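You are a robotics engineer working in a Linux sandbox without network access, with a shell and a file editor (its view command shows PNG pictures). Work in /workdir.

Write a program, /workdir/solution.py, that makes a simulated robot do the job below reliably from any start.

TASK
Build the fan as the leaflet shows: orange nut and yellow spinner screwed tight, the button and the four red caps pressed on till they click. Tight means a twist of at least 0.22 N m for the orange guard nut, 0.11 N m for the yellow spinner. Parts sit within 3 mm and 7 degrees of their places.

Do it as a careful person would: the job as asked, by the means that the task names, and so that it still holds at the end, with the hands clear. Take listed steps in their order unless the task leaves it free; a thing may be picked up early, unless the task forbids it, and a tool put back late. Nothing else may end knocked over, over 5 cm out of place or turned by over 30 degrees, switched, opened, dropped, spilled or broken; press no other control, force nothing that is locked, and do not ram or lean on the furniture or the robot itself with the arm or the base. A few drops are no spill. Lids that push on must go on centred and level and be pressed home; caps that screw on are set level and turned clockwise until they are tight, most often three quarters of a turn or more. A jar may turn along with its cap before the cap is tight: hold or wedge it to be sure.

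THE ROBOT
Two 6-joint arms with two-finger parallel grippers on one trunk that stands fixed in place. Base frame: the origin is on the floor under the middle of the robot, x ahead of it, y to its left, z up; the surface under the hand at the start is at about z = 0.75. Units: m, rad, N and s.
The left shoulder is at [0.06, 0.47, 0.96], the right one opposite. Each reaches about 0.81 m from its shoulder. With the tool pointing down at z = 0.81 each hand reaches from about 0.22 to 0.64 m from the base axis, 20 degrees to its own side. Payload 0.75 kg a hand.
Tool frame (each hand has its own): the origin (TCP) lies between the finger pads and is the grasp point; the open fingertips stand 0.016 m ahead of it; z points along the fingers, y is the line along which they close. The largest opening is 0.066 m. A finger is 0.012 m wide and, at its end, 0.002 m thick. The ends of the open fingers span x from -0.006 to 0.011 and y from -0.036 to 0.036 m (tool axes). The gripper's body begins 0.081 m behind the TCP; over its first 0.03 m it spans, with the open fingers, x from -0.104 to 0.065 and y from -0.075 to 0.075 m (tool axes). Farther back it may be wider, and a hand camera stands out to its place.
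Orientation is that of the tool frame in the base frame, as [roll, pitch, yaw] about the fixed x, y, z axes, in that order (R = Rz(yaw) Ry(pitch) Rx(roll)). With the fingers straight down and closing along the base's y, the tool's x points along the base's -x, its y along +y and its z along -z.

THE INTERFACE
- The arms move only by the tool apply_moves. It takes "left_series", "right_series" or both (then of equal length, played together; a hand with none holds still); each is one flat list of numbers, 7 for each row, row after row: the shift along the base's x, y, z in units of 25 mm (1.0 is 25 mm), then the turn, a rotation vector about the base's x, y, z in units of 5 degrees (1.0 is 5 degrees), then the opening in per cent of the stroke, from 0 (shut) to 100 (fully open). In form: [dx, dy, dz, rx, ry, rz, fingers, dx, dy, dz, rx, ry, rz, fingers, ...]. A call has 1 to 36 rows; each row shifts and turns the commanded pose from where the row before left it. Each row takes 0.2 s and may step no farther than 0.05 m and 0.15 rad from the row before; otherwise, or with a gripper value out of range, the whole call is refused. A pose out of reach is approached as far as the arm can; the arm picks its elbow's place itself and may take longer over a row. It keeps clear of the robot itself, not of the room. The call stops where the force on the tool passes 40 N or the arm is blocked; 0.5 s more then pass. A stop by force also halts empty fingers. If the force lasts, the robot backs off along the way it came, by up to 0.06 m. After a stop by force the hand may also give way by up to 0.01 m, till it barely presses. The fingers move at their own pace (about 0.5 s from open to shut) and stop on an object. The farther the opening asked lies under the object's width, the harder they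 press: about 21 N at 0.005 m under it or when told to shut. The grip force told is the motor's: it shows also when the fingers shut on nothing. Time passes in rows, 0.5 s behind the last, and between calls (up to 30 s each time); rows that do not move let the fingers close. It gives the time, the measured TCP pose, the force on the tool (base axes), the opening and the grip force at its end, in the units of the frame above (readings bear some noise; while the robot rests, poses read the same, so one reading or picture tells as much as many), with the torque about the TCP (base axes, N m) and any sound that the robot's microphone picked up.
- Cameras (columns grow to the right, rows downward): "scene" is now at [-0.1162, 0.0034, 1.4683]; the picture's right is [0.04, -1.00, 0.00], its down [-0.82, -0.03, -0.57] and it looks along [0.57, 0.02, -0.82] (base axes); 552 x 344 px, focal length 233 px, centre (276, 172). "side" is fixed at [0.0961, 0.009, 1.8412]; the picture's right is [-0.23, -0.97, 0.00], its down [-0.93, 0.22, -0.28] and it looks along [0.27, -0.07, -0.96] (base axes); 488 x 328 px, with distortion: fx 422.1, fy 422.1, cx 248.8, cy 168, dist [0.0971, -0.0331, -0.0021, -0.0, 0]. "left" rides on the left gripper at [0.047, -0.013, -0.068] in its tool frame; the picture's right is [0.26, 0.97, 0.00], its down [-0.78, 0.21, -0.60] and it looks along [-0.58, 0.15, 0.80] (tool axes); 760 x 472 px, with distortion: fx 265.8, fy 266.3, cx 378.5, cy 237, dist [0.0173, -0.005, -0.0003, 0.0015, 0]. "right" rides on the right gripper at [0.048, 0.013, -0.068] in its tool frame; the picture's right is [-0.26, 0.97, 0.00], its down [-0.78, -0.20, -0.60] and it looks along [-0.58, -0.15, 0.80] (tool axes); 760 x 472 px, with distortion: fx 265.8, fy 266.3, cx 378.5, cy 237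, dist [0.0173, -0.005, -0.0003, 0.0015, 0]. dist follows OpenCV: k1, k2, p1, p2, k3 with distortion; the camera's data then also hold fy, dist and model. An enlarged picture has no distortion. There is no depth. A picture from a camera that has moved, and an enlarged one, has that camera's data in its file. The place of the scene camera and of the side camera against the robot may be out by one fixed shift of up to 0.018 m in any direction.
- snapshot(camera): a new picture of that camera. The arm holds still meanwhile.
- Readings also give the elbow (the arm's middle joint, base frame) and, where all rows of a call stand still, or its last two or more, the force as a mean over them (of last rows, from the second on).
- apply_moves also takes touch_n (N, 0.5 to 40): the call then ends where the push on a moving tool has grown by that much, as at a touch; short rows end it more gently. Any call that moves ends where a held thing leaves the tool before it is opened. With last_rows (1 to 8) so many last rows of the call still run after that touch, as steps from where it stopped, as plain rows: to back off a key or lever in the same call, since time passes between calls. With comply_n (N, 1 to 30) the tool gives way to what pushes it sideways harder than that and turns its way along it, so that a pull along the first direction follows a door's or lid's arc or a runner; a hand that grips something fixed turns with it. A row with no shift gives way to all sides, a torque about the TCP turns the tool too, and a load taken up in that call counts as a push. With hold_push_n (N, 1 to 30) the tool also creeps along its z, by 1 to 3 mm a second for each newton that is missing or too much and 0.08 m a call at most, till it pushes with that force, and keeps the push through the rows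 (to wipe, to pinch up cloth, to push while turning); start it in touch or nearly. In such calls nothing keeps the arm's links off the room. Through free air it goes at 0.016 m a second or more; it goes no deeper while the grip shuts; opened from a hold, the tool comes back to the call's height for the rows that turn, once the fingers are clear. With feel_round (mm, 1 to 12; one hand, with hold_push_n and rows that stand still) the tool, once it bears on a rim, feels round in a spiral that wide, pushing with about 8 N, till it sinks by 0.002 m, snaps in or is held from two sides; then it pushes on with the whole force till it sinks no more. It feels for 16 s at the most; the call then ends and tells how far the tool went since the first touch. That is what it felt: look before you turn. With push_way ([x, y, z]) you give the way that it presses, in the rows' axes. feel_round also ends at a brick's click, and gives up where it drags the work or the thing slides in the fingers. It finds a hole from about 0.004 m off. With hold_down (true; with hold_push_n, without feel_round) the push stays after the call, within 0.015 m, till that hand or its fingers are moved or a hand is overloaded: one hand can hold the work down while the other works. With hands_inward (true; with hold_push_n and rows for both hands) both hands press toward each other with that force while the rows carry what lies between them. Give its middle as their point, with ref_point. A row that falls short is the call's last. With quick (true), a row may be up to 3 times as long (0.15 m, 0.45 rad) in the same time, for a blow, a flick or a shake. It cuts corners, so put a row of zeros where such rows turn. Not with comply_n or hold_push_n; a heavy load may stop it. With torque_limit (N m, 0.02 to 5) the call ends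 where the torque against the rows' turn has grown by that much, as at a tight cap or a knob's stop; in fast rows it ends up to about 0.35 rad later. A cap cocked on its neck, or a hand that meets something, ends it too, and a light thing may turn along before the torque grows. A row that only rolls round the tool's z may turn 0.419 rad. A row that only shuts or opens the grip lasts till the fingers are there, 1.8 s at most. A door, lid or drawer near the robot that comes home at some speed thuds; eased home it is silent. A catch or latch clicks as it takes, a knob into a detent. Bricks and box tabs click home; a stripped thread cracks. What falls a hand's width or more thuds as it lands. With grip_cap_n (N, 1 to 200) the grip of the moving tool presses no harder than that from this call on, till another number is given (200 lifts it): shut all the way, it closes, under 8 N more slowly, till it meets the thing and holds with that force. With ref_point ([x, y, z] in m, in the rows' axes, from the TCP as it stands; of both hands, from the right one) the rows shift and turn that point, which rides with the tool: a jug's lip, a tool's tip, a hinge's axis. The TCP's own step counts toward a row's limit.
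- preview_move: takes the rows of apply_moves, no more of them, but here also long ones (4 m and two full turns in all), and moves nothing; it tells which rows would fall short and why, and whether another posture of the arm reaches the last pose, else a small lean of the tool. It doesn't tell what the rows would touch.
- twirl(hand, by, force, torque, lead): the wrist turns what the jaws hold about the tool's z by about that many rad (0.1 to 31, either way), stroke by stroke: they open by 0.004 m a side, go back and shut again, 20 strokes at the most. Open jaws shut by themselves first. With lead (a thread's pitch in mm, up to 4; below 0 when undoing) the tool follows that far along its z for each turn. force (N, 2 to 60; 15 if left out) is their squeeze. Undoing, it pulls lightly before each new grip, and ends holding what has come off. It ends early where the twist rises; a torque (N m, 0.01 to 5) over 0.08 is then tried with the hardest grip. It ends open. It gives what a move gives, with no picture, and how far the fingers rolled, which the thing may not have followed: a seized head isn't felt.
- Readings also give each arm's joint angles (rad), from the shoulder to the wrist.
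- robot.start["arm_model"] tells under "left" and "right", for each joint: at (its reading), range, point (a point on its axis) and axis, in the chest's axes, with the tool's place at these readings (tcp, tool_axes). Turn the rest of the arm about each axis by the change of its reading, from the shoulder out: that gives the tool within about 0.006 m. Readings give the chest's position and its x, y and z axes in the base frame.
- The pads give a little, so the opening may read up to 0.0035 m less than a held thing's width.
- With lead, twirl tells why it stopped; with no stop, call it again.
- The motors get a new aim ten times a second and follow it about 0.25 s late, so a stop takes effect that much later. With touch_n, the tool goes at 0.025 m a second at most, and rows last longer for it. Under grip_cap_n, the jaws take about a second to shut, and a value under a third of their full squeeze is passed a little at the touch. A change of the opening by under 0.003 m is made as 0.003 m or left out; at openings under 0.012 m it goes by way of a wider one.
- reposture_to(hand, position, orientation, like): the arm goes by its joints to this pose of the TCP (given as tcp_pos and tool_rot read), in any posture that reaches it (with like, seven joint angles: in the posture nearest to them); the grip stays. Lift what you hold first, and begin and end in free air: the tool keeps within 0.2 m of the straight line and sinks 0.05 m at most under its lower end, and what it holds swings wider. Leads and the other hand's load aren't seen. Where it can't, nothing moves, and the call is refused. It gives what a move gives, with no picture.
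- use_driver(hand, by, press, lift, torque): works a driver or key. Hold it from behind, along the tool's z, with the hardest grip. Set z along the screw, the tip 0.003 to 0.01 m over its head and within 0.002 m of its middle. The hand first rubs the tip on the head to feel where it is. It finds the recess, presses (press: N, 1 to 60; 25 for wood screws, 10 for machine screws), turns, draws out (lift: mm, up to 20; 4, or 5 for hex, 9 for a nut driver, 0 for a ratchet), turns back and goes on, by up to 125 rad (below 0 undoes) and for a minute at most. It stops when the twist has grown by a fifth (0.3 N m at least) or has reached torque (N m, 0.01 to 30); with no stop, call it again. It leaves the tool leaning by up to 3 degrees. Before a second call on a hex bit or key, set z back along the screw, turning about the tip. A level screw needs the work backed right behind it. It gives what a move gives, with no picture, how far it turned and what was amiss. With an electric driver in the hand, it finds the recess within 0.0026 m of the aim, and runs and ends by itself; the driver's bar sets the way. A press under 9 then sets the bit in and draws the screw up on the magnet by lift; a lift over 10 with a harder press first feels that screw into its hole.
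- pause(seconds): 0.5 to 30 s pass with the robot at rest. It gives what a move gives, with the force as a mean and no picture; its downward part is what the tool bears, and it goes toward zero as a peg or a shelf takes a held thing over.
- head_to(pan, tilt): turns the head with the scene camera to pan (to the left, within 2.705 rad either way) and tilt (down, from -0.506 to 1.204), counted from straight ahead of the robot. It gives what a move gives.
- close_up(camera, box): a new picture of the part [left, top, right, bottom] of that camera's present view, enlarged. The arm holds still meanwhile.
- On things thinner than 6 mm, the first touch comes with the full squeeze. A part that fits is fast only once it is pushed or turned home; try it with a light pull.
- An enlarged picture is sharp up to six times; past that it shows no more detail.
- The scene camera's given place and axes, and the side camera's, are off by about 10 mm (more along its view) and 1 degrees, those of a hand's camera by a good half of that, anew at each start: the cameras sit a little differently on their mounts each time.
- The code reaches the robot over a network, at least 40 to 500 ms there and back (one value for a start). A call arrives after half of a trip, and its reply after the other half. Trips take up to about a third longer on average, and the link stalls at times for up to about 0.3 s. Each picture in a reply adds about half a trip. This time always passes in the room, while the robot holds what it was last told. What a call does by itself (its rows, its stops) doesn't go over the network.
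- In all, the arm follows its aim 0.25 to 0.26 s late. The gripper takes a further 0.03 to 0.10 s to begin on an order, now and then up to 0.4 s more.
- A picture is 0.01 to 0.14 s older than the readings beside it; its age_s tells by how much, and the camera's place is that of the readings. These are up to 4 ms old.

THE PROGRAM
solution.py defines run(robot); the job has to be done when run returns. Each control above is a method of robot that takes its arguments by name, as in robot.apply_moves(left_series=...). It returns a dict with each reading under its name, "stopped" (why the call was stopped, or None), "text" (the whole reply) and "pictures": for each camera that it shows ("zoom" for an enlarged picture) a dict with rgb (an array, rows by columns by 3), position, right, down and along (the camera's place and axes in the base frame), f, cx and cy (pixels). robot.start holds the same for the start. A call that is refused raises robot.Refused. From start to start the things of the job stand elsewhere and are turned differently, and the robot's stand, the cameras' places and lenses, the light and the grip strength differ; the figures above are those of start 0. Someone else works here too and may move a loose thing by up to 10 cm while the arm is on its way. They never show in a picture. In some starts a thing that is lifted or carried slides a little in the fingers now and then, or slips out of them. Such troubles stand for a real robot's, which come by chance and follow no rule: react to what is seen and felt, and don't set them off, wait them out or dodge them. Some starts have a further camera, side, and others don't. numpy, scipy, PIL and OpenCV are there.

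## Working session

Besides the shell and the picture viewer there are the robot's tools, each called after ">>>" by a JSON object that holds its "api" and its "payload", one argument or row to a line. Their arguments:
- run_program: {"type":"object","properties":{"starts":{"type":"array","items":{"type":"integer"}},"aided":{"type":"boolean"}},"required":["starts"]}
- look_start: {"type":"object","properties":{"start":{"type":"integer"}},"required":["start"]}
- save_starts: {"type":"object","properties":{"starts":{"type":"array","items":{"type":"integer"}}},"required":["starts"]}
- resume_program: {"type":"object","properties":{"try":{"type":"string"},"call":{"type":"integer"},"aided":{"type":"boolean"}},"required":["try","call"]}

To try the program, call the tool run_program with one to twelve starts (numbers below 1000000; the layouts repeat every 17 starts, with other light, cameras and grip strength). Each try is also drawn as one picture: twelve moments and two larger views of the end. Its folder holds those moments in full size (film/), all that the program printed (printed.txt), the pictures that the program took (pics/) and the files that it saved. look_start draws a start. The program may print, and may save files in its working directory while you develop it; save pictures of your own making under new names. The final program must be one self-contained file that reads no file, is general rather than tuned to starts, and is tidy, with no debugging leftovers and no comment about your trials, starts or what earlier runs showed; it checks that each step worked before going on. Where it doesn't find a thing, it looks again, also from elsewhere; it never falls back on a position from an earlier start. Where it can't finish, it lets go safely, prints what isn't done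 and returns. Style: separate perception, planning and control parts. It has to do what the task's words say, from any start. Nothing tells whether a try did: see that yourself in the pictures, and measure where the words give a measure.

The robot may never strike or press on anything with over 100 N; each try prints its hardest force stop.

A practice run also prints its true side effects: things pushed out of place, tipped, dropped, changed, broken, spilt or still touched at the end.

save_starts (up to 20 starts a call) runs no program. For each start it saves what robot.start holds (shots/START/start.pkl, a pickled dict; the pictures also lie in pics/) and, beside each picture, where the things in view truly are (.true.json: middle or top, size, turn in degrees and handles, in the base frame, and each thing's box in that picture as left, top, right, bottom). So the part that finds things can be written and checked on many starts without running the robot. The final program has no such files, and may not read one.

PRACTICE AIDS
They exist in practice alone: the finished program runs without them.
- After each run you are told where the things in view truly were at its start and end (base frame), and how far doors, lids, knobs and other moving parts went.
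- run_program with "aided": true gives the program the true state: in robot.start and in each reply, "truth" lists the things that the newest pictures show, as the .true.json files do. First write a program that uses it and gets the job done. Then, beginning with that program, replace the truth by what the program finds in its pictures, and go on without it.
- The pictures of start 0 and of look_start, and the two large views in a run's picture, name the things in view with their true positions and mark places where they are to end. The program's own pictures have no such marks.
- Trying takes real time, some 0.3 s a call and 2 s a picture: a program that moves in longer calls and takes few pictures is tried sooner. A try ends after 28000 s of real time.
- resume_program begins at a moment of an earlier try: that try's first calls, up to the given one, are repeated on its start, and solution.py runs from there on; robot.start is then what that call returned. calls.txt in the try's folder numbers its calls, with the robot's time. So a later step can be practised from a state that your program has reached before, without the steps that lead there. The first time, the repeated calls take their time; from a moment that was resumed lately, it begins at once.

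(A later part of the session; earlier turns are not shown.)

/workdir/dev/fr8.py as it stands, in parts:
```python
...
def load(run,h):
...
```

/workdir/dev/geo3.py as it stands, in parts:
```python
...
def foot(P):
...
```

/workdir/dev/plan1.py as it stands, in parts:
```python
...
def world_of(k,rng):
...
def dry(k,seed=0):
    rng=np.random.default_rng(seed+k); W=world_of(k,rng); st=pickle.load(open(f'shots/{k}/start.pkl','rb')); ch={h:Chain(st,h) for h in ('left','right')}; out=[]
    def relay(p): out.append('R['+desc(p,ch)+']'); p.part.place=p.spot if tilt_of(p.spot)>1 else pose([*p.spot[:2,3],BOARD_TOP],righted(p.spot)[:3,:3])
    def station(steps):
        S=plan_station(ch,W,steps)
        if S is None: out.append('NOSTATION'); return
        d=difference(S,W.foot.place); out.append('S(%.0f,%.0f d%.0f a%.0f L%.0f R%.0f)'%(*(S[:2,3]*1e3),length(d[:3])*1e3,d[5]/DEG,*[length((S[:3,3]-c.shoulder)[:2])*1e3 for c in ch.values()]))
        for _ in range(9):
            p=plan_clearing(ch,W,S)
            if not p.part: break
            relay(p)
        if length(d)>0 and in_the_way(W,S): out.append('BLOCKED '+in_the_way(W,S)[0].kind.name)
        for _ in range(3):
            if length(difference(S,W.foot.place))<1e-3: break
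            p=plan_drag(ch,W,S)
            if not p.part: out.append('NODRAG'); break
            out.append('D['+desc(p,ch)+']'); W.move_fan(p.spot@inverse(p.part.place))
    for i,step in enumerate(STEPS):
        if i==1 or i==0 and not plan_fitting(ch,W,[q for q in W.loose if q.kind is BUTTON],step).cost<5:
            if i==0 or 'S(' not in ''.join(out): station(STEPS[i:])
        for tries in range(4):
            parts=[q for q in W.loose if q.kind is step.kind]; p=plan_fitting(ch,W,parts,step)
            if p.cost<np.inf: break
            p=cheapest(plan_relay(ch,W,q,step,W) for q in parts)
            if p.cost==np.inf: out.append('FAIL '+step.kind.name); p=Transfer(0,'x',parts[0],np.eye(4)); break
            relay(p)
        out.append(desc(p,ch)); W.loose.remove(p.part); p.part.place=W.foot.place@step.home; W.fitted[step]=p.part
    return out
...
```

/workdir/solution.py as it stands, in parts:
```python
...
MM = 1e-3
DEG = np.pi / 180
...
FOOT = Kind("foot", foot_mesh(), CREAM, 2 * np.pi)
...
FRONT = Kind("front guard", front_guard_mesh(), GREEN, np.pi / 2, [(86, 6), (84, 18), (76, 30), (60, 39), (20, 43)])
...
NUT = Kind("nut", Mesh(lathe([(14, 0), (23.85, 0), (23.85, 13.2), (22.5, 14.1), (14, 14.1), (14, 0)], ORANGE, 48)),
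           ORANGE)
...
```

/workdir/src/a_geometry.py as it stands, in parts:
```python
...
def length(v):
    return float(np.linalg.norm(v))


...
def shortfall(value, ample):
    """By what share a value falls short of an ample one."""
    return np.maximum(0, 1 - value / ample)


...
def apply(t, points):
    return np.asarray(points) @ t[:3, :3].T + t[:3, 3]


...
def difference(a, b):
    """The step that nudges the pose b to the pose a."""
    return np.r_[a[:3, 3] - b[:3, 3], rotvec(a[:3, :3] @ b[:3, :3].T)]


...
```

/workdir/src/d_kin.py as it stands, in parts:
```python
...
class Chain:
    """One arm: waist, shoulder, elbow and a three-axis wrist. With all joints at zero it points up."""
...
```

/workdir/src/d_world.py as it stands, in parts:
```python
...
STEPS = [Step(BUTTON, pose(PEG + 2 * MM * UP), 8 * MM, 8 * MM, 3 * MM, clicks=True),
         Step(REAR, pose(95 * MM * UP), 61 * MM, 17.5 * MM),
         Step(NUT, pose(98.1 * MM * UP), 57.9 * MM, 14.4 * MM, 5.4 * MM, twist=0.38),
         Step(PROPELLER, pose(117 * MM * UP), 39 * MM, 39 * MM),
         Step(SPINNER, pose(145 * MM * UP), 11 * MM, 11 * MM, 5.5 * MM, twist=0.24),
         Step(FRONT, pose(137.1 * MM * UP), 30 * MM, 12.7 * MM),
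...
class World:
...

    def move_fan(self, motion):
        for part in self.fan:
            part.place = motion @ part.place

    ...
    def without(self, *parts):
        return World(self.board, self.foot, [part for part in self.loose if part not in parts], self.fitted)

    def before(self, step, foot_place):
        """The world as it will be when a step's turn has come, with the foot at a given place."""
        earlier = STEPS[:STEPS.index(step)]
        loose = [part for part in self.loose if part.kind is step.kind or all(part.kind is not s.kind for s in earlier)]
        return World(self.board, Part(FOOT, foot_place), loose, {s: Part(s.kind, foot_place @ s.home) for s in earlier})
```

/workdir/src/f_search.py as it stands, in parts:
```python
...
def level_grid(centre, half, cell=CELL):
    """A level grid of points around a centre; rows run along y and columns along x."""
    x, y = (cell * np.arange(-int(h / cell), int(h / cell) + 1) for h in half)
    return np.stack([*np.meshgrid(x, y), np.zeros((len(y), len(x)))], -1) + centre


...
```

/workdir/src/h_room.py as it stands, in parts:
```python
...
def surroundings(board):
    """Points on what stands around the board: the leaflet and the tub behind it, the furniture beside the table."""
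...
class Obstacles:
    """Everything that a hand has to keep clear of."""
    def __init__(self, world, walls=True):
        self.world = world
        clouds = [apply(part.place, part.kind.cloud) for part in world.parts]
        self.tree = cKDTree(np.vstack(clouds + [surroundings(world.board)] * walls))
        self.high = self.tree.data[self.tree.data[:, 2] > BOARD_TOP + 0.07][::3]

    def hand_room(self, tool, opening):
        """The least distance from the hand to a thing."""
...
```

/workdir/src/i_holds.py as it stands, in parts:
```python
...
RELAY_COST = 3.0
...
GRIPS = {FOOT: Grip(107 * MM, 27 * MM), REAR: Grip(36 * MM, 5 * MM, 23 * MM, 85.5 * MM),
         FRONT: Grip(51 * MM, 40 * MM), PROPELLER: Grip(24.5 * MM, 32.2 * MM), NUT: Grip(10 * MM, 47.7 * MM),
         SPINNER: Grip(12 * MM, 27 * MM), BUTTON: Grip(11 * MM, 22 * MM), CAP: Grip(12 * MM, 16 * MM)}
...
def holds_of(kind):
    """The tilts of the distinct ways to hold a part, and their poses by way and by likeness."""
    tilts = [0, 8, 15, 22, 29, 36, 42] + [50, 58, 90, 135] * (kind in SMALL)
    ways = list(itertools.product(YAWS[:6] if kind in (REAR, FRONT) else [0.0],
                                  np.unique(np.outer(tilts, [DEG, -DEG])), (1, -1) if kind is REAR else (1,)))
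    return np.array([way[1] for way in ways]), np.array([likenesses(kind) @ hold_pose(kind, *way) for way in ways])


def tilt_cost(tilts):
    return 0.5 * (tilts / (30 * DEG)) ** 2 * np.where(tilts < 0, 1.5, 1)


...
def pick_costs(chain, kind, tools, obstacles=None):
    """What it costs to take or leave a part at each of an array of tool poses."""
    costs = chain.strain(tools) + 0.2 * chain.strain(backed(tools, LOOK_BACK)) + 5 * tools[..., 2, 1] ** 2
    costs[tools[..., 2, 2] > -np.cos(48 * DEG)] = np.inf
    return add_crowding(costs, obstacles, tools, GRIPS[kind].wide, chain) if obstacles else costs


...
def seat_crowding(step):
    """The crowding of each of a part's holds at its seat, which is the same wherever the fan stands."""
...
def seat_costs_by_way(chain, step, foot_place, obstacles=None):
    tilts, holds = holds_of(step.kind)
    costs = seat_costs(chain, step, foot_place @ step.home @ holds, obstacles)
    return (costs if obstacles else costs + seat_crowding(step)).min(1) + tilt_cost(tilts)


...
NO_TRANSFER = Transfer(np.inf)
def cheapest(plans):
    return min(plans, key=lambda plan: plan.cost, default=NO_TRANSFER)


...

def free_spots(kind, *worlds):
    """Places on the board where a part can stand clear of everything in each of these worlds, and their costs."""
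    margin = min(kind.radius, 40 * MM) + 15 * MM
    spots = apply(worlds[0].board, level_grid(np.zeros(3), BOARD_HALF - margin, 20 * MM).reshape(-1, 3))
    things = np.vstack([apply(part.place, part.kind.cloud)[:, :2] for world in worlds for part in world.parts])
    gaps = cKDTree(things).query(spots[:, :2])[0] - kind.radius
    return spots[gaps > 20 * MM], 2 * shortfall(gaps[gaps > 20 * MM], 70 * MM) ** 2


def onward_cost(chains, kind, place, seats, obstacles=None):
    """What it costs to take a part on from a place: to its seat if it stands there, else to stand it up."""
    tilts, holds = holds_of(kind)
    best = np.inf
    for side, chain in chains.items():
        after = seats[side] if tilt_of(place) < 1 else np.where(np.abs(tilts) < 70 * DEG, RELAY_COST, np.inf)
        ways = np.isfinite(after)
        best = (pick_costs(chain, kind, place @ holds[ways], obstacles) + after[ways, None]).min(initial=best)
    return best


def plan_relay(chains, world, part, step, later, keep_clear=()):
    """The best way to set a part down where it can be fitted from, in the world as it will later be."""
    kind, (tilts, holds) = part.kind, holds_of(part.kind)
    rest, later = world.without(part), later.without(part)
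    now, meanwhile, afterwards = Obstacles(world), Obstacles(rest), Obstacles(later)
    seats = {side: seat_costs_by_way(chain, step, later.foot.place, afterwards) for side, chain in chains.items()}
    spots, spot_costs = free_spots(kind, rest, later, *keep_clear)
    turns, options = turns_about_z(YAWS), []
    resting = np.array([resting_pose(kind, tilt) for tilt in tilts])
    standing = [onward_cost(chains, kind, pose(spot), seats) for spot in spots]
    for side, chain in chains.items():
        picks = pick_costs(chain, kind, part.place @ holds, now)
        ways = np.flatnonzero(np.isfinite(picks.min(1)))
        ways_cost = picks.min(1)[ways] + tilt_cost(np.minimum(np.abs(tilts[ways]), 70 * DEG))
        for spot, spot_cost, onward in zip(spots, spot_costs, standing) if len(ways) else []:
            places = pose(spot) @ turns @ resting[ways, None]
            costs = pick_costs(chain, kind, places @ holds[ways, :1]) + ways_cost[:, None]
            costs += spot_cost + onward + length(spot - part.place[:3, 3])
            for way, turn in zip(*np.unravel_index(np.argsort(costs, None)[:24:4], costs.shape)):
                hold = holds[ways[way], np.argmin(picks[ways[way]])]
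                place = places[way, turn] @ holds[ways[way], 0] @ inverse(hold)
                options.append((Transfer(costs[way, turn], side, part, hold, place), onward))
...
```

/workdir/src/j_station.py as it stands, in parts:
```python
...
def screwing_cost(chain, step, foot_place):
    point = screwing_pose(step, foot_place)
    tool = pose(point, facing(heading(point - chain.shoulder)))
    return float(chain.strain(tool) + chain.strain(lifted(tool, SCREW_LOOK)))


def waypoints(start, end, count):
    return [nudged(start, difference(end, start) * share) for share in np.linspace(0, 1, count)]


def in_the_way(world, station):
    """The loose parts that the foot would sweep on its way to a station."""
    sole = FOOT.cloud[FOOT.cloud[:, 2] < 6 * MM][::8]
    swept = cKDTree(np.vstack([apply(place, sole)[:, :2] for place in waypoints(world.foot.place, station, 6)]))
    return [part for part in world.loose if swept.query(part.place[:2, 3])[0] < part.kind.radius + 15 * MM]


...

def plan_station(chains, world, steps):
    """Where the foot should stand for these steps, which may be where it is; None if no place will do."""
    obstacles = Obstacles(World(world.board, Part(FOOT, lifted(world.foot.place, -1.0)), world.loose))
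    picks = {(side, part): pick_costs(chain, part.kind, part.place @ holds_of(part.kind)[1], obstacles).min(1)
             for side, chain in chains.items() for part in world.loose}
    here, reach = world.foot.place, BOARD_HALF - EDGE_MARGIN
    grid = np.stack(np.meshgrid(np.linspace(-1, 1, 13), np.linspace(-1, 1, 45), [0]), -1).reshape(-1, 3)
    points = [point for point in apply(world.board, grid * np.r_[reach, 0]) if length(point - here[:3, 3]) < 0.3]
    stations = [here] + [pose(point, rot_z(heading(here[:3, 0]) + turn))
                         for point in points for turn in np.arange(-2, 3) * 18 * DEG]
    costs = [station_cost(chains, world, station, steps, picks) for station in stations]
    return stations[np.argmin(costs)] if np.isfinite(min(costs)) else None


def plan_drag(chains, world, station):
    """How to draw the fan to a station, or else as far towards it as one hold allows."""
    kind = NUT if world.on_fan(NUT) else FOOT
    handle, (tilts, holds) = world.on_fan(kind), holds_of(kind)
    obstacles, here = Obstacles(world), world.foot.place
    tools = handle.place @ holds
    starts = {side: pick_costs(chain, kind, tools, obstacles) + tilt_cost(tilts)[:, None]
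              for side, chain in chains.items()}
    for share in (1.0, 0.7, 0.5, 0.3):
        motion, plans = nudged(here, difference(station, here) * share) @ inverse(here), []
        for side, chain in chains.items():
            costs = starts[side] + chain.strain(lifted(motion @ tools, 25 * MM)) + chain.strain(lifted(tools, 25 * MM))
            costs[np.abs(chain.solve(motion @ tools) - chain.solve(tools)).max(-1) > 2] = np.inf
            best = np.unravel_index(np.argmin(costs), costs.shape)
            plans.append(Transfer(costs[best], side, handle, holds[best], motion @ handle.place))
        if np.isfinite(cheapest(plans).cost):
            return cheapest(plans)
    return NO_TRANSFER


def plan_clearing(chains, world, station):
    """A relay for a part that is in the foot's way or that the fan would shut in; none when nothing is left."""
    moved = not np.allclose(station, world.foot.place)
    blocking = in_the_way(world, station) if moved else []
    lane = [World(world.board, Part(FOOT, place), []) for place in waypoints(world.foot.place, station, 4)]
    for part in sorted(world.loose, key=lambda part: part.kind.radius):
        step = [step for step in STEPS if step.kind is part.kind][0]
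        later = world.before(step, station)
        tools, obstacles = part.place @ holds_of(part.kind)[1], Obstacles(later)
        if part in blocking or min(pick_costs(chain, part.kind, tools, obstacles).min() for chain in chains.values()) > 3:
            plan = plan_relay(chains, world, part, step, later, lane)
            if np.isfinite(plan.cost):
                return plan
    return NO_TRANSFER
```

```bash
cd /workdir; cat > /tmp/l.py <<'E'
exec(open('/workdir/dev/plan1.py').read().split("if __name__")[0])
np.set_printoptions(precision=1,suppress=True,linewidth=250)
for i in (0,2,4,6):
    step=STEPS[i]; t=holds_of(step.kind)[0]; c=seat_crowding(step); print(step.kind.name)
    for a,b in zip(t,c):
        if abs(a)<1: print('%4.0f'%(a/DEG),' '.join('%3.1f'%x if np.isfinite(x) else ' - ' for x in b))
E
python3 /tmp/l.py
```

```text
button
 -50  -   -   -   -   -   -   -   -   -   -   -   -   -   -   -   -   -   -   -   -   -   -   -   - 
 -42 0.0 0.0 0.0 0.0 0.0 0.0 0.0  -   -   -   -   -   -   -   -   -   -   -  0.0 0.0 0.0 0.0 0.0 0.0
 -36 0.0 0.0 0.0 0.0 0.0 0.0 0.1  -   -   -   -   -   -   -   -   -   -   -  0.1 0.0 0.0 0.0 0.0 0.0
 -29 0.0 0.0 0.0 0.0 0.0 0.0 0.8  -   -   -   -   -   -   -   -   -   -   -  0.8 0.0 0.0 0.0 0.0 0.0
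 -22 0.0 0.0 0.0 0.0 0.0 0.0 1.3  -   -   -   -   -   -   -   -   -   -   -  1.3 0.0 0.0 0.0 0.0 0.0
 -15 0.0 0.0 0.0 0.0 0.0 0.4 1.7  -   -   -   -   -   -   -   -   -   -   -  1.7 0.4 0.0 0.0 0.0 0.0
  -8 0.0 0.0 0.0 0.0 0.0 2.2 1.9  -   -   -   -   -   -   -   -   -   -   -  1.9 2.2 0.0 0.0 0.0 0.0
  -0 2.2 2.2 2.2 2.2 1.4  -  1.9  -   -   -   -   -   -   -   -   -   -   -  1.9  -  1.4 1.8 2.2 2.2
   8  -   -   -   -   -   -  1.9  -  0.2  -   -   -  0.6  -   -   -  0.2  -  1.9  -   -   -   -   - 
  15  -   -   -   -   -   -  1.7 1.3 0.0  -  0.5 0.0 0.0 0.0 0.5  -  0.0 1.3 1.7  -   -   -   -   - 
  22  -   -   -   -   -   -  1.4 0.0 0.0 0.1 0.0 0.0 0.0 0.0 0.0 0.1 0.0 0.0 1.4  -   -   -   -   - 
  29  -   -   -   -   -   -  1.0 0.0 0.0 0.0 0.0 0.0 0.0 0.0 0.0 0.0 0.0 0.0 1.0  -   -   -   -   - 
  36  -   -   -   -   -   -  0.3 0.0 0.0 0.0 0.0 0.0 0.0 0.0 0.0 0.0 0.0 0.0 0.3  -   -   -   -   - 
  42  -   -   -   -   -   -  0.0 0.0 0.0 0.0 0.0 0.0 0.0 0.0 0.0 0.0 0.0 0.0 0.0  -   -   -   -   - 
  50  -   -   -   -   -   -   -   -   -   -   -   -   -   -   -   -   -   -   -   -   -   -   -   - 
nut
 -50  -   -   -   -   -   -   -   -   -   -   -   -   -   -   -   -   -   -   -   -   -   -   -   - 
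 -42  -   -   -   -   -   -   -   -   -   -   -   -   -   -   -   -   -   -   -   -   -   -   -   - 
 -36  -   -   -   -   -   -   -   -   -   -   -   -   -   -   -   -   -   -   -   -   -   -   -   - 
 -29 0.4 0.8 0.8 0.4 0.8 0.8 0.4 0.8 0.8 0.4 0.8 0.8 0.4 0.8 0.8 0.4 0.8 0.8 0.4 0.8 0.8 0.4 0.8 0.8
 -22 0.0 0.0 0.0 0.0 0.0 0.0 0.0 0.0 0.0 0.0 0.0 0.0 0.0 0.0 0.0 0.0 0.0 0.0 0.0 0.0 0.0 0.0 0.0 0.0
 -15 0.0 0.0 0.0 0.0 0.0 0.0 0.0 0.0 0.0 0.0 0.0 0.0 0.0 0.0 0.0 0.0 0.0 0.0 0.0 0.0 0.0 0.0 0.0 0.0
  -8 0.0 0.0 0.0 0.0 0.0 0.0 0.0 0.0 0.0 0.0 0.0 0.0 0.0 0.0 0.0 0.0 0.0 0.0 0.0 0.0 0.0 0.0 0.0 0.0
  -0 0.0 0.0 0.0 0.0 0.0 0.0 0.0 0.0 0.0 0.0 0.0 0.0 0.0 0.0 0.0 0.0 0.0 0.0 0.0 0.0 0.0 0.0 0.0 0.0
   8 0.0 0.0 0.0 0.0 0.0 0.0 0.0 0.0 0.0 0.0 0.0 0.0 0.0 0.0 0.0 0.0 0.0 0.0 0.0 0.0 0.0 0.0 0.0 0.0
  15 0.0 0.0 0.0 0.0 0.0 0.0 0.0 0.0 0.0 0.0 0.0 0.0 0.0 0.0 0.0 0.0 0.0 0.0 0.0 0.0 0.0 0.0 0.0 0.0
  22 0.2 0.2 1.4 0.2 1.4 0.2 0.2 0.2 1.4 0.2 1.4 0.2 0.2 0.2 1.4 0.2 1.4 0.2 0.2 0.2 1.4 0.2 1.4 0.2
  29  -   -   -   -   -   -   -   -   -   -   -   -   -   -   -   -   -   -   -   -   -   -   -   - 
  36  -   -   -   -   -   -   -   -   -   -   -   -   -   -   -   -   -   -   -   -   -   -   -   - 
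  42  -   -   -   -   -   -   -   -   -   -   -   -   -   -   -   -   -   -   -   -   -   -   -   - 
  50  -   -   -   -   -   -   -   -   -   -   -   -   -   -   -   -   -   -   -   -   -   -   -   - 
spinner
 -50  -   -   -   -   -   -   -   -   -   -   -   -   -   -   -   -   -   -   -   -   -   -   -   - 
 -42 0.0 0.0 0.0 0.0 0.0 0.0 0.0 0.0 0.0 0.0 0.0 0.0 0.0 0.0 0.0 0.0 0.0 0.0 0.0 0.0 0.0 0.0 0.0 0.0
 -36 0.0 0.0 0.0 0.0 0.0 0.0 0.0 0.0 0.0 0.0 0.0 0.0 0.0 0.0 0.0 0.0 0.0 0.0 0.0 0.0 0.0 0.0 0.0 0.0
 -29 0.0 0.0 0.0 0.0 0.0 0.0 0.0 0.0 0.0 0.0 0.0 0.0 0.0 0.0 0.0 0.0 0.0 0.0 0.0 0.0 0.0 0.0 0.0 0.0
 -22 0.0 0.0 0.0 0.0 0.0 0.0 0.0 0.0 0.0 0.0 0.0 0.0 0.0 0.0 0.0 0.0 0.0 0.0 0.0 0.0 0.0 0.0 0.0 0.0
 -15 0.0 0.0 0.0 0.0 0.0 0.0 0.0 0.0 0.0 0.0 0.0 0.0 0.0 0.0 0.0 0.0 0.0 0.0 0.0 0.0 0.0 0.0 0.0 0.0
  -8 0.0 0.0 0.0 0.0 0.0 0.0 0.0 0.0 0.0 0.0 0.0 0.0 0.0 0.0 0.0 0.0 0.0 0.0 0.0 0.0 0.0 0.0 0.0 0.0
  -0 0.0 0.0 0.0 0.0 0.0 0.0 0.0 0.0 0.0 0.0 0.0 0.0 0.0 0.0 0.0 0.0 0.0 0.0 0.0 0.0 0.0 0.0 0.0 0.0
   8 0.0 0.0 0.0 0.0 0.0 0.0 0.0 0.0 0.0 0.0 0.0 0.0 0.0 0.0 0.0 0.0 0.0 0.0 0.0 0.0 0.0 0.0 0.0 0.0
  15 0.0 0.0 0.0 0.0 0.0 0.0 0.0 0.0 0.0 0.0 0.0 0.0 0.0 0.0 0.0 0.0 0.0 0.0 0.0 0.0 0.0 0.0 0.0 0.0
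  22 0.0 0.0 0.0 0.0 0.0 0.0 0.0 0.0 0.0 0.0 0.0 0.0 0.0 0.0 0.0 0.0 0.0 0.0 0.0 0.0 0.0 0.0 0.0 0.0
  29 0.0 0.0 0.0 0.0 0.0 0.0 0.0 0.0 0.0 0.0 0.0 0.0 0.0 0.0 0.0 0.0 0.0 0.0 0.0 0.0 0.0 0.0 0.0 0.0
  36 0.0 0.0 0.0 0.0 0.0 0.0 0.0 0.0 0.0 0.0 0.0 0.0 0.0 0.0 0.0 0.0 0.0 0.0 0.0 0.0 0.0 0.0 0.0 0.0
  42 0.0 0.0 0.0 0.0 0.0 0.0 0.0 0.0 0.0 0.0 0.0 0.0 0.0 0.0 0.0 0.0 0.0 0.0 0.0 0.0 0.0 0.0 0.0 0.0
  50  -   -   -   -   -   -   -   -   -   -   -   -   -   -   -   -   -   -   -   -   -   -   -   - 
cap
 -50  -   -   -   -   -   -   -   -   -   -   -   -   -   -   -   -   -   -   -   -   -   -   -   - 
 -42 0.0 0.0 0.6 1.9  -   -   -   -   -   -   -   -   -   -   -   -   -   -   -   -   -  1.9 0.4 0.0
 -36 0.0 0.0 0.8 2.0  -   -   -   -   -   -   -   -   -   -   -   -   -   -   -   -   -  2.0 0.5 0.0
 -29 0.0 0.0 0.8  -   -   -   -   -   -   -   -   -   -   -   -   -   -   -   -   -   -   -  0.7 0.0
 -22 0.0 0.1 1.0  -   -   -   -   -   -   -   -   -  1.4  -   -   -   -   -   -   -   -   -  1.0 0.1
 -15 0.0 0.2 1.2  -   -   -   -   -   -   -   -  2.0 0.2 2.0  -   -   -   -   -   -   -   -  1.3 0.2
  -8 0.0 0.2 1.4  -   -   -   -   -   -   -   -  1.2 0.0 1.2  -   -   -   -   -   -   -   -  1.4 0.2
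  -0 0.0 0.2 1.7  -   -   -   -   -   -   -  2.0 0.8 0.0 0.6  -   -   -   -   -   -   -   -  1.5 0.2
   8 0.0 0.4 2.0  -   -   -   -   -   -   -  1.7 0.5 0.0 0.3  -   -   -   -   -   -   -   -  2.0 0.4
  15 0.5 0.7  -   -   -   -   -   -   -   -  1.4 0.3 0.0 0.3 2.0  -   -   -   -   -   -   -   -  0.7
  22  -   -   -   -   -   -   -   -   -   -  1.3 0.2 0.0 0.1 1.5  -   -   -   -   -   -   -   -   - 
  29  -   -   -   -   -   -   -   -   -   -  0.9 0.1 0.0 0.1 1.1  -   -   -   -   -   -   -   -   - 
  36  -   -   -   -   -   -   -   -   -  2.1 0.7 0.0 0.0 0.0 1.0 2.1  -   -   -   -   -   -   -   - 
  42  -   -   -   -   -   -   -   -   -  1.9 0.5 0.0 0.0 0.0 0.8 1.9  -   -   -   -   -   -   -   - 
  50  -   -   -   -   -   -   -   -   -   -   -   -   -   -   -   -   -   -   -   -   -   -   -   - 
```

```bash
cd /workdir; export OMP_NUM_THREADS=1 OPENBLAS_NUM_THREADS=1; (timeout 570 python3 dev/plan1.py 1 2 3 4 5 6 7 > tmp/a.txt 2>&1 & timeout 570 python3 dev/plan1.py 8 9 10 11 12 13 14 15 > tmp/b.txt 2>&1; wait); cat tmp/a.txt tmp/b.txt
```

```text
1 35s S(408,54 d154 a0 L542 R629) D[foot:l t15 c0.2->(408,54)] butto:l t-22 c0.7 rear :l t0 c0.0 FAIL nut nut:x t180 c0.0 prope:l t8 c0.2 spinn:r t22 c0.8 front:r t29 c1.4 R[cap:l t50 c2.5->(415,240)] cap:l t0 c0.1 FAIL cap cap:x t180 c0.0 cap:r t0 c0.0 cap:r t-36 c2.7
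2 35s butto:l t-22 c0.8 S(408,54 d166 a0 L542 R630) R[cap:r t15 c1.1->(375,-100)] R[spinn:l t15 c0.6->(615,300)] R[nut:r t29 c2.6->(455,-80)] D[foot:l t8 c0.1->(408,54)] rear :l t0 c0.0 nut:r t-22 c1.0 prope:l t8 c0.2 spinn:l t8 c0.0 front:r t29 c1.5 cap:r t0 c0.0 cap:r t-36 c2.1 FAIL cap cap:x t180 c0.0 FAIL cap cap:x t180 c0.0
3 29s butto:l t-8 c0.1 S(422,-58 d166 a18 L640 R548) R[spinn:r t0 c0.5->(414,-237)] R[nut:r t42 c4.1->(514,-157)] D[foot:l t22 c0.6->(421,-58)] rear :l t15 c0.4 nut:r t-15 c0.6 prope:l t29 c0.8 spinn:r t8 c0.2 front:r t8 c0.8 cap:r t0 c0.0 cap:r t-15 c1.0 cap:r t-22 c2.6 cap:r t-15 c1.3
4 36s S(358,4 d170 a0 L553 R560) R[spinn:l t0 c0.3->(525,230)] D[foot:l t15 c0.2->(358,4)] butto:l t22 c0.5 rear :l t0 c0.0 R[nut:r t29 c2.7->(345,-210)] nut:r t8 c0.2 prope:l t8 c0.2 spinn:l t8 c0.0 front:r t15 c0.8 cap:l t-8 c0.4 cap:r t-15 c1.3 cap:r t-8 c0.4 R[cap:r t-50 c2.4->(365,-250)] cap:r t-8 c0.5
5 21s butto:r t22 c0.6 S(458,-106 d183 a18 L700 R539) R[spinn:r t15 c1.6->(425,-260)] D[foot:l t36 c1.5->(458,-106)] rear :l t36 c1.4 FAIL nut nut:x t180 c0.0 prope:l t42 c1.6 spinn:r t-8 c0.3 front:r t8 c0.7 cap:r t0 c0.0 cap:r t-15 c0.9 cap:r t-22 c2.4 cap:r t-36 c1.9
6 34s butto:r t-8 c0.1 S(358,-70 d131 a0 L617 R499) R[spinn:r t0 c0.3->(385,-240)] D[foot:r t15 c0.3->(358,-70)] rear :l t8 c0.1 nut:r t0 c0.0 prope:l t22 c0.6 spinn:r t0 c0.0 front:r t0 c0.5 cap:r t0 c0.0 cap:r t-8 c0.3 cap:r t15 c1.0 cap:r t0 c0.4
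7 35s butto:l t42 c2.0 S(408,65 d60 a0 L534 R638) D[foot:l t0 c0.0->(408,65)] rear :l t0 c0.0 R[nut:r t36 c3.0->(415,-170)] nut:r t-22 c1.1 prope:l t0 c0.1 spinn:r t29 c0.9 front:r t29 c1.7 R[cap:r t0 c2.2->(375,-130)] cap:l t42 c2.1 R[cap:r t0 c2.8->(375,-130)] cap:l t42 c2.7 cap:r t8 c0.1 R[cap:r t-90 c6.5->(423,-235)L] R[cap:r t-50 c4.0->(395,-250)] cap:r t-29 c1.7
8 26s butto:r t22 c0.5 S(458,-96 d166 a-18 L692 R546) R[spinn:r t0 c0.4->(465,-310)] R[nut:r t22 c1.3->(645,-190)] D[foot:l t36 c1.6->(458,-96)] rear :l t36 c1.2 nut:r t22 c0.6 prope:l t42 c1.9 spinn:r t8 c0.1 front:r t8 c0.8 cap:r t0 c0.0 cap:r t0 c0.1 cap:r t-22 c2.8 cap:r t-36 c3.8
9 36s butto:r t-8 c0.1 S(445,-115 d86 a-18 L701 R523) R[nut:r t-8 c0.6->(385,-300)] D[foot:r t15 c0.3->(445,-115)] rear :l t36 c1.4 nut:r t0 c0.1 prope:r t29 c0.6 spinn:r t-8 c0.2 front:r t0 c0.7 cap:r t-8 c0.1 cap:r t-8 c0.2 cap:r t-15 c1.3 cap:r t-8 c0.3
10 29s butto:l t-8 c0.1 S(408,65 d135 a-18 L534 R638) D[foot:l t15 c0.2->(408,65)] rear :l t0 c0.0 R[nut:r t36 c3.6->(455,-230)] nut:r t-22 c1.0 prope:l t0 c0.1 spinn:r t29 c1.1 front:r t29 c1.5 cap:r t8 c0.1 cap:r t-22 c0.8 R[cap:r t-8 c3.1->(375,-130)] cap:l t42 c3.0 R[cap:r t-8 c2.6->(375,-130)] cap:l t42 c2.3
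11 41s S(358,-81 d182 a0 L626 R490) R[cap:r t-8 c0.5->(385,-310)] R[spinn:r t0 c0.6->(465,-250)] D[foot:l t29 c0.9->(358,-81)] butto:r t-15 c0.7 rear :l t8 c0.3 nut:r t0 c0.0 prope:l t22 c0.7 spinn:r t0 c0.0 front:r t0 c0.5 cap:r t-8 c0.1 cap:r t-8 c0.1 cap:r t-8 c0.3 cap:r t-8 c2.8
12 32s butto:l t-8 c0.2 S(358,54 d235 a-18 L511 R603) R[cap:l t0 c0.4->(525,300)] R[spinn:r t8 c0.7->(485,-80)] D[foot:l t15 c0.2->(358,54)] rear :l t0 c0.0 nut:r t-29 c3.6 prope:l t0 c0.1 spinn:r t15 c0.4 front:r t22 c1.2 cap:r t0 c0.0 cap:r t-8 c0.2 cap:l t0 c0.1 R[cap:r t-8 c2.1->(325,-140)] cap:l t36 c1.7
13 40s butto:l t-8 c0.2 S(358,39 d175 a0 L524 R590) R[cap:r t8 c0.6->(325,-140)] D[foot:l t0 c0.0->(358,39)] rear :l t0 c0.0 R[nut:l t42 c2.1->(525,160)] nut:l t0 c0.0 prope:l t0 c0.1 spinn:l t0 c0.3 front:r t22 c1.1 cap:r t0 c0.0 cap:r t-22 c0.8 FAIL cap cap:x t180 c0.0 FAIL cap cap:x t180 c0.0
14 34s butto:l t22 c0.6 S(358,80 d131 a-18 L491 R625) D[foot:l t8 c0.1->(358,80)] rear :l t0 c0.0 nut:r t22 c0.6 prope:l t0 c0.0 spinn:r t-22 c1.1 front:r t29 c1.4 cap:r t8 c0.1 cap:r t15 c0.5 cap:l t29 c0.9 R[cap:r t-8 c0.8->(325,-110)] cap:l t22 c0.5
15 31s butto:r t15 c0.5 S(372,-46 d155 a0 L603 R527) R[spinn:r t-8 c0.6->(325,-240)] D[foot:l t15 c0.2->(372,-46)] rear :l t0 c0.1 nut:r t22 c0.6 prope:l t22 c0.5 spinn:r t0 c0.1 front:r t8 c0.7 cap:r t0 c0.1 cap:r t-8 c0.3 cap:l t-36 c2.1 cap:r t-8 c0.4
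```

```bash
cd /workdir; python3 - <<'E'
s=open('src/i_holds.py').read()
s=s.replace('''    return 0.5 * (tilts / (30 * DEG)) ** 2 * np.where(tilts < 0, 1.5, 1)
''','''    steepness = (np.minimum(np.abs(tilts), 50 * DEG) / (30 * DEG)) ** 2
    return 0.5 * (steepness + steepness ** 2) * np.where(tilts < 0, 1.3, 1)
''')
s=s.replace("tilt_cost(np.minimum(np.abs(tilts[ways]), 70 * DEG))","tilt_cost(tilts[ways])")
a=s.index('def free_spots'); b=s.index('def onward_cost')
s=s[:a]+'''def free_spots(kind, board, taken):
    """Places on the board where a part can stand clear of these points, and what their nearness costs."""
    margin = [55 * MM, 10 * MM] if kind is FRONT else min(kind.radius, 40 * MM) + 15 * MM
    spots = apply(board, level_grid(np.zeros(3), BOARD_HALF - margin, 20 * MM).reshape(-1, 3))
    gaps = cKDTree(taken[:, :2]).query(spots[:, :2])[0] - kind.radius
    return spots[gaps > 15 * MM], 2 * shortfall(gaps[gaps > 15 * MM], 60 * MM) ** 2


'''+s[b:]
s=s.replace('''def plan_relay(chains, world, part, step, later, keep_clear=()):
    """The best way to set a part down where it can be fitted from, in the world as it will later be."""
    kind, (tilts, holds) = part.kind, holds_of(part.kind)
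    rest, later = world.without(part), later.without(part)
''','''def plan_relay(chains, world, part, station, keep_clear=()):
    """The best way to set a part down so that it can be fitted when the foot is at a station."""
    kind, (tilts, holds), step = part.kind, holds_of(part.kind), world.step_for(part.kind)
    rest, later = world.without(part), world.before(step, station).without(part)
''')
s=s.replace('''    seats = {side: seat_costs_by_way(chain, step, later.foot.place, afterwards) for side, chain in chains.items()}
    spots, spot_costs = free_spots(kind, rest, later, *keep_clear)
''','''    seats = {side: seat_costs_by_way(chain, step, station, afterwards) for side, chain in chains.items()}
    spots, spot_costs = free_spots(kind, world.board, np.vstack([rest.cloud(), later.cloud(), *keep_clear]))
''')
s+='''

def plan_fetching(chains, world, part, station, keep_clear=()):
    """A relay for a part, or else for one that stands in the way of the hand that would take it."""
    plan = plan_relay(chains, world, part, station, keep_clear)
    if plan.part:
        return plan
    plan = plan_relay(chains, World(world.board, world.foot, [part], world.fitted), part, station, keep_clear)
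    if not plan.part:
        return plan
    tool = part.place @ plan.hold
    hand = apply(tool, level_grid(np.zeros(3), (40 * MM, 60 * MM), 20 * MM).reshape(-1, 3))
    hand = np.vstack([hand - distance * tool[:3, 2] for distance in np.arange(0, 0.2, 0.02)])
    for other in sorted(world.without(part).loose, key=lambda other: length((other.place - part.place)[:3, 3])):
        if Obstacles(World(world.board, other, []), walls=False).hand_room(tool, GRIPS[part.kind].wide) < 5 * MM:
            plan = plan_relay(chains, world, other, station, [hand, *keep_clear])
            if plan.part:
                return plan
    return NO_TRANSFER
'''
s=s.replace('''    return min(plans, key=lambda plan: plan.cost, default=NO_TRANSFER)''','''    return min([NO_TRANSFER, *plans], key=lambda plan: plan.cost)''')
open('src/i_holds.py','w').write(s)

s=open('src/d_world.py').read()
s=s.replace('''    def move_fan(self''','''    def step_for(self, kind):
        return next(step for step in STEPS if step.kind is kind and step not in self.fitted)

    def cloud(self):
        return np.vstack([apply(part.place, part.kind.cloud) for part in self.parts])

    def move_fan(self''')
open('src/d_world.py','w').write(s)
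s=open('src/h_room.py').read()
s=s.replace('''        clouds = [apply(part.place, part.kind.cloud) for part in world.parts]
        self.tree = cKDTree(np.vstack(clouds + [surroundings(world.board)] * walls))
''','''        self.tree = cKDTree(np.vstack([world.cloud()] + [surroundings(world.board)] * walls))
''')
open('src/h_room.py','w').write(s)

s=open('src/j_station.py').read()
a=s.index('def in_the_way'); b=s.index('def plan_station')
s=s[:a]+'''def lane_to(world, station):
    """Points that the foot's sole sweeps on its way to a station."""
    sole = FOOT.cloud[FOOT.cloud[:, 2] < 6 * MM][::8]
    return np.vstack([apply(place, sole) for place in waypoints(world.foot.place, station, 6)])


def in_the_way(world, station):
    if np.allclose(station, world.foot.place):
        return []
    lane = cKDTree(lane_to(world, station)[:, :2])
    return [part for part in world.loose if lane.query(part.place[:2, 3])[0] < part.kind.radius + 15 * MM]


def station_cost(chains, world, station, steps, picks):
    """An estimate of what it costs to do these steps with the foot at a station."""
    cost = sum(min(screwing_cost(chain, step, station) for chain in chains.values()) for step in steps if step.twist)
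    blocking, unused = in_the_way(world, station) if np.isfinite(cost) else [], list(world.loose)
    for step in steps:
        if not np.isfinite(cost):
            break
        seats, options = {side: seat_costs_by_way(chain, step, station) for side, chain in chains.items()}, {}
        for part in (part for part in unused if part.kind is step.kind):
            fetcher = min(chains, key=lambda side: length(part.place[:3, 3] - chains[side].shoulder))
            relays = [seats[side].min() + RELAY_COST * (1 + 2 * (side != fetcher) + (part.kind not in SMALL))
                      for side in chains]
            overhung = length((part.place - station)[:2, 3]) < 0.14 + part.kind.radius / 2 and step not in STEPS[:2]
            direct = [] if overhung or part in blocking else [(picks[side, part] + seats[side]).min() for side in chains]
            options[part] = min(relays + direct)
        part = min(options, key=options.get)
        cost += options[part]
        unused.remove(part)
    motion = difference(station, world.foot.place)
    return cost + 2 * (length(motion) > 1e-6) + 6 * length(motion[:3]) + 2 * length(motion[3:])


'''+s[b:]
a=s.index('def plan_clearing')
s=s[:a]+'''def plan_clearing(chains, world, station):
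    """A relay for a part that is in the foot's way or that the fan would shut in; none when nothing is left."""
    blocking = in_the_way(world, station)
    for part in sorted(world.loose, key=lambda part: part.kind.radius):
        later = Obstacles(world.before(world.step_for(part.kind), station))
        tilts, holds = holds_of(part.kind)
        tools = part.place @ holds[np.abs(tilts) < 70 * DEG]
        if part in blocking or min(pick_costs(chain, part.kind, tools, later).min() for chain in chains.values()) > 2.5:
            plan = plan_fetching(chains, world, part, station, [lane_to(world, station)])
            if plan.part:
                return plan
    return NO_TRANSFER
'''
s=s.replace("if np.isfinite(cheapest(plans).cost):","if cheapest(plans).part:")
open('src/j_station.py','w').write(s)
s=open('dev/plan1.py').read()
s=s.replace("plan_relay(ch,W,q,step,W)","plan_fetching(ch,W,q,W.foot.place)")
open('dev/plan1.py','w').write(s)
E
export OMP_NUM_THREADS=1 OPENBLAS_NUM_THREADS=1; (timeout 570 python3 dev/plan1.py 0 1 2 3 4 5 6 7 > tmp/a.txt 2>&1 & timeout 570 python3 dev/plan1.py 8 9 10 11 12 13 14 15 16 > tmp/b.txt 2>&1; wait); cat tmp/a.txt tmp/b.txt | sed 's/ c0\.[0-9]//g'
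```

```text
0 30s butto:r t-8 S(358,-35 d193 a18 L587 R527) BLOCKED cap D[foot:r t29 c1.5->(358,-35)] rear :l t0 nut:r t8 prope:l t15 spinn:r t-22 c2.3 front:r t0 cap:r t0 cap:r t-15 cap:r t-15 c1.3 FAIL cap cap:x t180
1 24s S(408,69 d147 a36 L531 R642) D[foot:l t15->(408,69)] butto:l t-8 rear :l t0 FAIL nut nut:x t180 prope:l t0 spinn:r t29 c1.2 front:r t29 c2.1 cap:l t-36 c3.9 cap:r t-22 c1.3 cap:r t8 R[cap:l t58 c7.3->(415,280)] cap:l t-15 c1.1
2 35s butto:l t-22 c1.0 S(408,-66 d261 a-18 L639 R533) R[cap:r t15 c1.8->(375,-200)] R[cap:r t0 c1.8->(455,-200)] R[spinn:l t15 c1.7->(615,280)] R[nut:l t42 c6.4->(395,520)] D[foot:l t22->(408,-66)] rear :l t15 nut:l t-22 c1.3 prope:l t29 c1.2 spinn:l t22 c1.1 front:r t8 cap:r t-8 cap:r t0 cap:r t-15 c2.3 cap:r t-15 c1.3
3 26s butto:l t-8 S(407,-43 d166 a-18 L619 R551) R[spinn:r t0->(414,-237)] D[foot:l t22->(407,-43)] rear :l t8 R[nut:r t36 c4.1->(594,-97)] nut:r t-22 c1.1 prope:l t22 spinn:r t8 front:r t8 cap:r t0 cap:r t0 cap:r t-22 c2.8 cap:r t-15 c1.8
4 34s S(358,4 d170 a0 L553 R560) R[spinn:l t0->(505,230)] D[foot:l t15->(358,4)] butto:l t22 rear :l t0 R[nut:r t29 c3.0->(345,-210)] nut:r t8 prope:l t8 spinn:l t8 front:r t15 cap:l t-8 cap:r t-15 c1.3 cap:r t-8 R[cap:r t58 c6.3->(325,-230)] cap:r t-8
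5 19s butto:r t22 S(458,-91 d170 a-18 L688 R550) R[spinn:r t15 c1.2->(425,-240)] D[foot:l t36 c2.3->(458,-91)] rear :l t29 c1.7 FAIL nut nut:x t180 prope:l t36 c2.8 spinn:r t-8 front:r t8 cap:r t0 cap:r t0 cap:r t-22 c2.9 cap:r t-36 c5.1
6 31s butto:r t-8 S(358,-70 d131 a0 L617 R499) R[spinn:r t0->(385,-240)] D[foot:r t15->(358,-70)] rear :l t8 nut:r t0 prope:l t22 spinn:r t0 front:r t0 cap:r t0 cap:r t-8 cap:r t15 c1.0 cap:r t0
7 29s butto:l t42 c3.9 S(408,-71 d177 a-36 L643 R529) R[cap:r t90 c9.3->(387,-226)L] R[cap:r t0 c1.4->(475,-230)] R[spinn:r t0 c1.3->(515,-190)] D[foot:l t22->(408,-71)] rear :l t15 FAIL nut nut:x t180 prope:l t29 c1.2 spinn:r t0 front:r t15 cap:r t-15 c1.0 cap:r t-15 c1.1 cap:r t-8 R[cap:r t58 c5.9->(475,-250)] cap:r t0
8 22s butto:r t22 S(458,-96 d166 a18 L692 R546) R[spinn:r t0->(485,-270)] R[nut:r t22 c1.5->(625,-210)] D[foot:l t36 c3.3->(458,-96)] rear :l t29 c1.9 nut:r t15 prope:l t36 c2.9 spinn:r t8 front:r t8 cap:r t0 cap:r t-15 c1.2 cap:r t-22 c2.9 cap:r t-29 c1.6
9 34s butto:r t-8 S(358,-70 d131 a0 L617 R499) R[spinn:r t0->(405,-240)] D[foot:r t15->(358,-70)] rear :l t8 nut:r t15 prope:l t22 spinn:r t0 front:r t0 cap:r t-8 cap:r t-8 cap:r t15 c1.0 cap:r t-8
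10 32s butto:l t-8 S(408,-41 d198 a-18 L618 R552) R[cap:r t0->(455,-230)] R[spinn:r t0->(395,-230)] R[nut:r t-42 c8.6->(575,-90)] D[foot:l t22->(408,-41)] rear :l t8 FAIL nut nut:x t180 prope:l t22 spinn:r t8 front:r t15 cap:r t0 cap:r t0 cap:r t-22 c3.2 cap:r t-15 c1.9
11 35s S(358,-81 d182 a0 L626 R490) R[cap:r t0->(465,-250)] R[spinn:r t-8->(385,-310)] D[foot:l t29 c1.4->(358,-81)] butto:r t-15 rear :l t8 nut:r t0 prope:l t22 spinn:r t-8 front:r t0 cap:r t0 cap:r t-8 cap:r t-8 cap:r t-8 c2.8
12 32s butto:l t-8 S(358,54 d235 a-18 L511 R603) R[cap:l t0->(505,300)] R[spinn:l t8->(565,320)] D[foot:l t15->(358,54)] rear :l t0 nut:r t-29 c4.0 prope:l t0 spinn:l t0 front:r t22 c1.4 cap:r t0 cap:r t-8 cap:l t0 R[cap:r t-8 c3.1->(325,-140)] cap:l t36 c2.8
13 35s butto:l t-8 S(358,-36 d234 a-18 L588 R526) R[cap:r t8 c1.1->(405,-200)] R[cap:r t0 c1.1->(325,-200)] D[foot:l t15->(358,-36)] rear :l t0 R[nut:l t36 c3.7->(525,80)] nut:l t15 prope:l t15 spinn:l t15 front:r t8 cap:r t-8 cap:r t-8 cap:r t-15 c1.5 cap:r t-15
14 35s butto:l t22 S(358,-11 d176 a18 L566 R547) R[spinn:r t0->(425,-170)] D[foot:l t8->(358,-11)] rear :l t0 nut:r t22 prope:l t8 spinn:r t8 front:r t8 cap:r t-8 cap:r t-8 c1.0 FAIL cap cap:x t180 cap:r t-8
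15 29s butto:r t15 S(372,-46 d155 a0 L603 R527) R[spinn:r t-8->(325,-240)] D[foot:l t15->(372,-46)] rear :l t0 nut:r t22 prope:l t-15 spinn:r t0 front:r t8 cap:r t0 cap:r t-8 cap:l t-15 c2.4 cap:r t-8
16 30s butto:l t15 S(387,-96 d145 a0 L653 R497) R[spinn:r t-8->(365,-350)] D[foot:r t22->(387,-96)] rear :l t22 nut:r t22 prope:l t29 c1.4 spinn:r t-8 front:r t0 cap:r t0 cap:r t-8 cap:r t-15 c3.8 cap:l t-15 c1.0
```

```bash
cd /workdir; cat > /tmp/l.py <<'E'
exec(open('/workdir/dev/plan1.py').read().split("if __name__")[0])
np.set_printoptions(precision=1,suppress=True,linewidth=250)
for k in (1,5,7,10,2,3):
    W=world_of(k,np.random.default_rng(k)); st=pickle.load(open(f'shots/{k}/start.pkl','rb')); ch={h:Chain(st,h) for h in ('left','right')}
    n=[p for p in W.loose if p.kind is NUT][0]; t,H=holds_of(NUT); print(k,ch['left'].upper,ch['left'].fore,ch['left'].hand)
    for h,c in ch.items():
        for name,O in (('none',None),('foot only',Obstacles(World(W.board,W.foot,[n]))),('loose only',Obstacles(World(W.board,n,W.loose))),('all',Obstacles(W))):
            x=pick_costs(c,NUT,n.place@H,O).min(1); print('  ',h,'%.0f'%(length((n.place[:3,3]-c.shoulder)[:2])*1e3),name,' '.join('%.0f:%.1f'%(a/DEG,b) for a,b in zip(t,x) if np.isfinite(b)))
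E
python3 /tmp/l.py
```

```text
1 0.30581645265376023 0.3000116399700678 0.19974688984561625
   left 693 none -42:1.1 -36:0.7 36:0.5 42:0.9
   left 693 foot only 
   left 693 loose only -42:1.1 -36:0.7 36:0.5 42:0.9
   left 693 all 
   right 717 none 
   right 717 foot only 
   right 717 loose only 
   right 717 all 
5 0.305852399042414 0.29999914999879584 0.19975577588645588
   left 840 none 
   left 840 foot only 
   left 840 loose only 
   left 840 all 
   right 709 none 
   right 709 foot only 
   right 709 loose only 
   right 709 all 
7 0.30585476945766277 0.3000606771971296 0.19975069461706507
   left 733 none 
   left 733 foot only 
   left 733 loose only 
   left 733 all 
   right 679 none -42:1.0 -36:0.5 -29:0.4 36:0.3 42:0.8
   right 679 foot only -42:1.0 -36:0.5 -29:0.4 36:0.3 42:0.8
   right 679 loose only -36:0.5 -29:0.4 36:0.3 42:1.0
   right 679 all -36:0.5 -29:0.4 36:0.3 42:1.0
10 0.30585436076668904 0.2999510126670687 0.19974658945774268
   left 743 none 
   left 743 foot only 
   left 743 loose only 
   left 743 all 
   right 683 none -42:1.0 -36:0.5 36:0.3 42:0.8
   right 683 foot only -42:1.0 -36:0.5 36:0.3 42:0.8
   right 683 loose only -36:0.5 36:0.6 42:0.8
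   right 683 all -36:0.5 36:0.6 42:0.8
2 0.3058282688045693 0.2999255074180921 0.19974531283612137
   left 692 none -42:1.4 -36:0.7 36:0.5 42:1.1
   left 692 foot only -36:1.8 42:1.1
   left 692 loose only -42:1.4 -36:0.7 36:0.5 42:1.1
   left 692 all -36:1.8 42:1.7
   right 672 none -42:0.7 -36:0.4 -29:0.3 29:0.1 36:0.3 42:0.6
   right 672 foot only -42:0.7 -36:0.4 -29:0.3 29:0.1 36:0.3 42:0.6
   right 672 loose only -42:0.9 -36:0.5 -29:0.4 29:0.1 36:0.8
   right 672 all -42:0.9 -36:0.5 -29:0.4 29:0.1 36:0.8
3 0.3058774591237478 0.3000524287520433 0.19975172089371346
   left 793 none 
   left 793 foot only 
   left 793 loose only 
   left 793 all 
   right 684 none -42:0.9 -36:0.6 36:0.3 42:0.7
   right 684 foot only -42:0.9 -36:0.6 36:0.3 42:0.7
   right 684 loose only -42:1.3 -36:0.6 36:0.3 42:0.7
   right 684 all -42:1.3 -36:0.6 36:0.3 42:0.7
```

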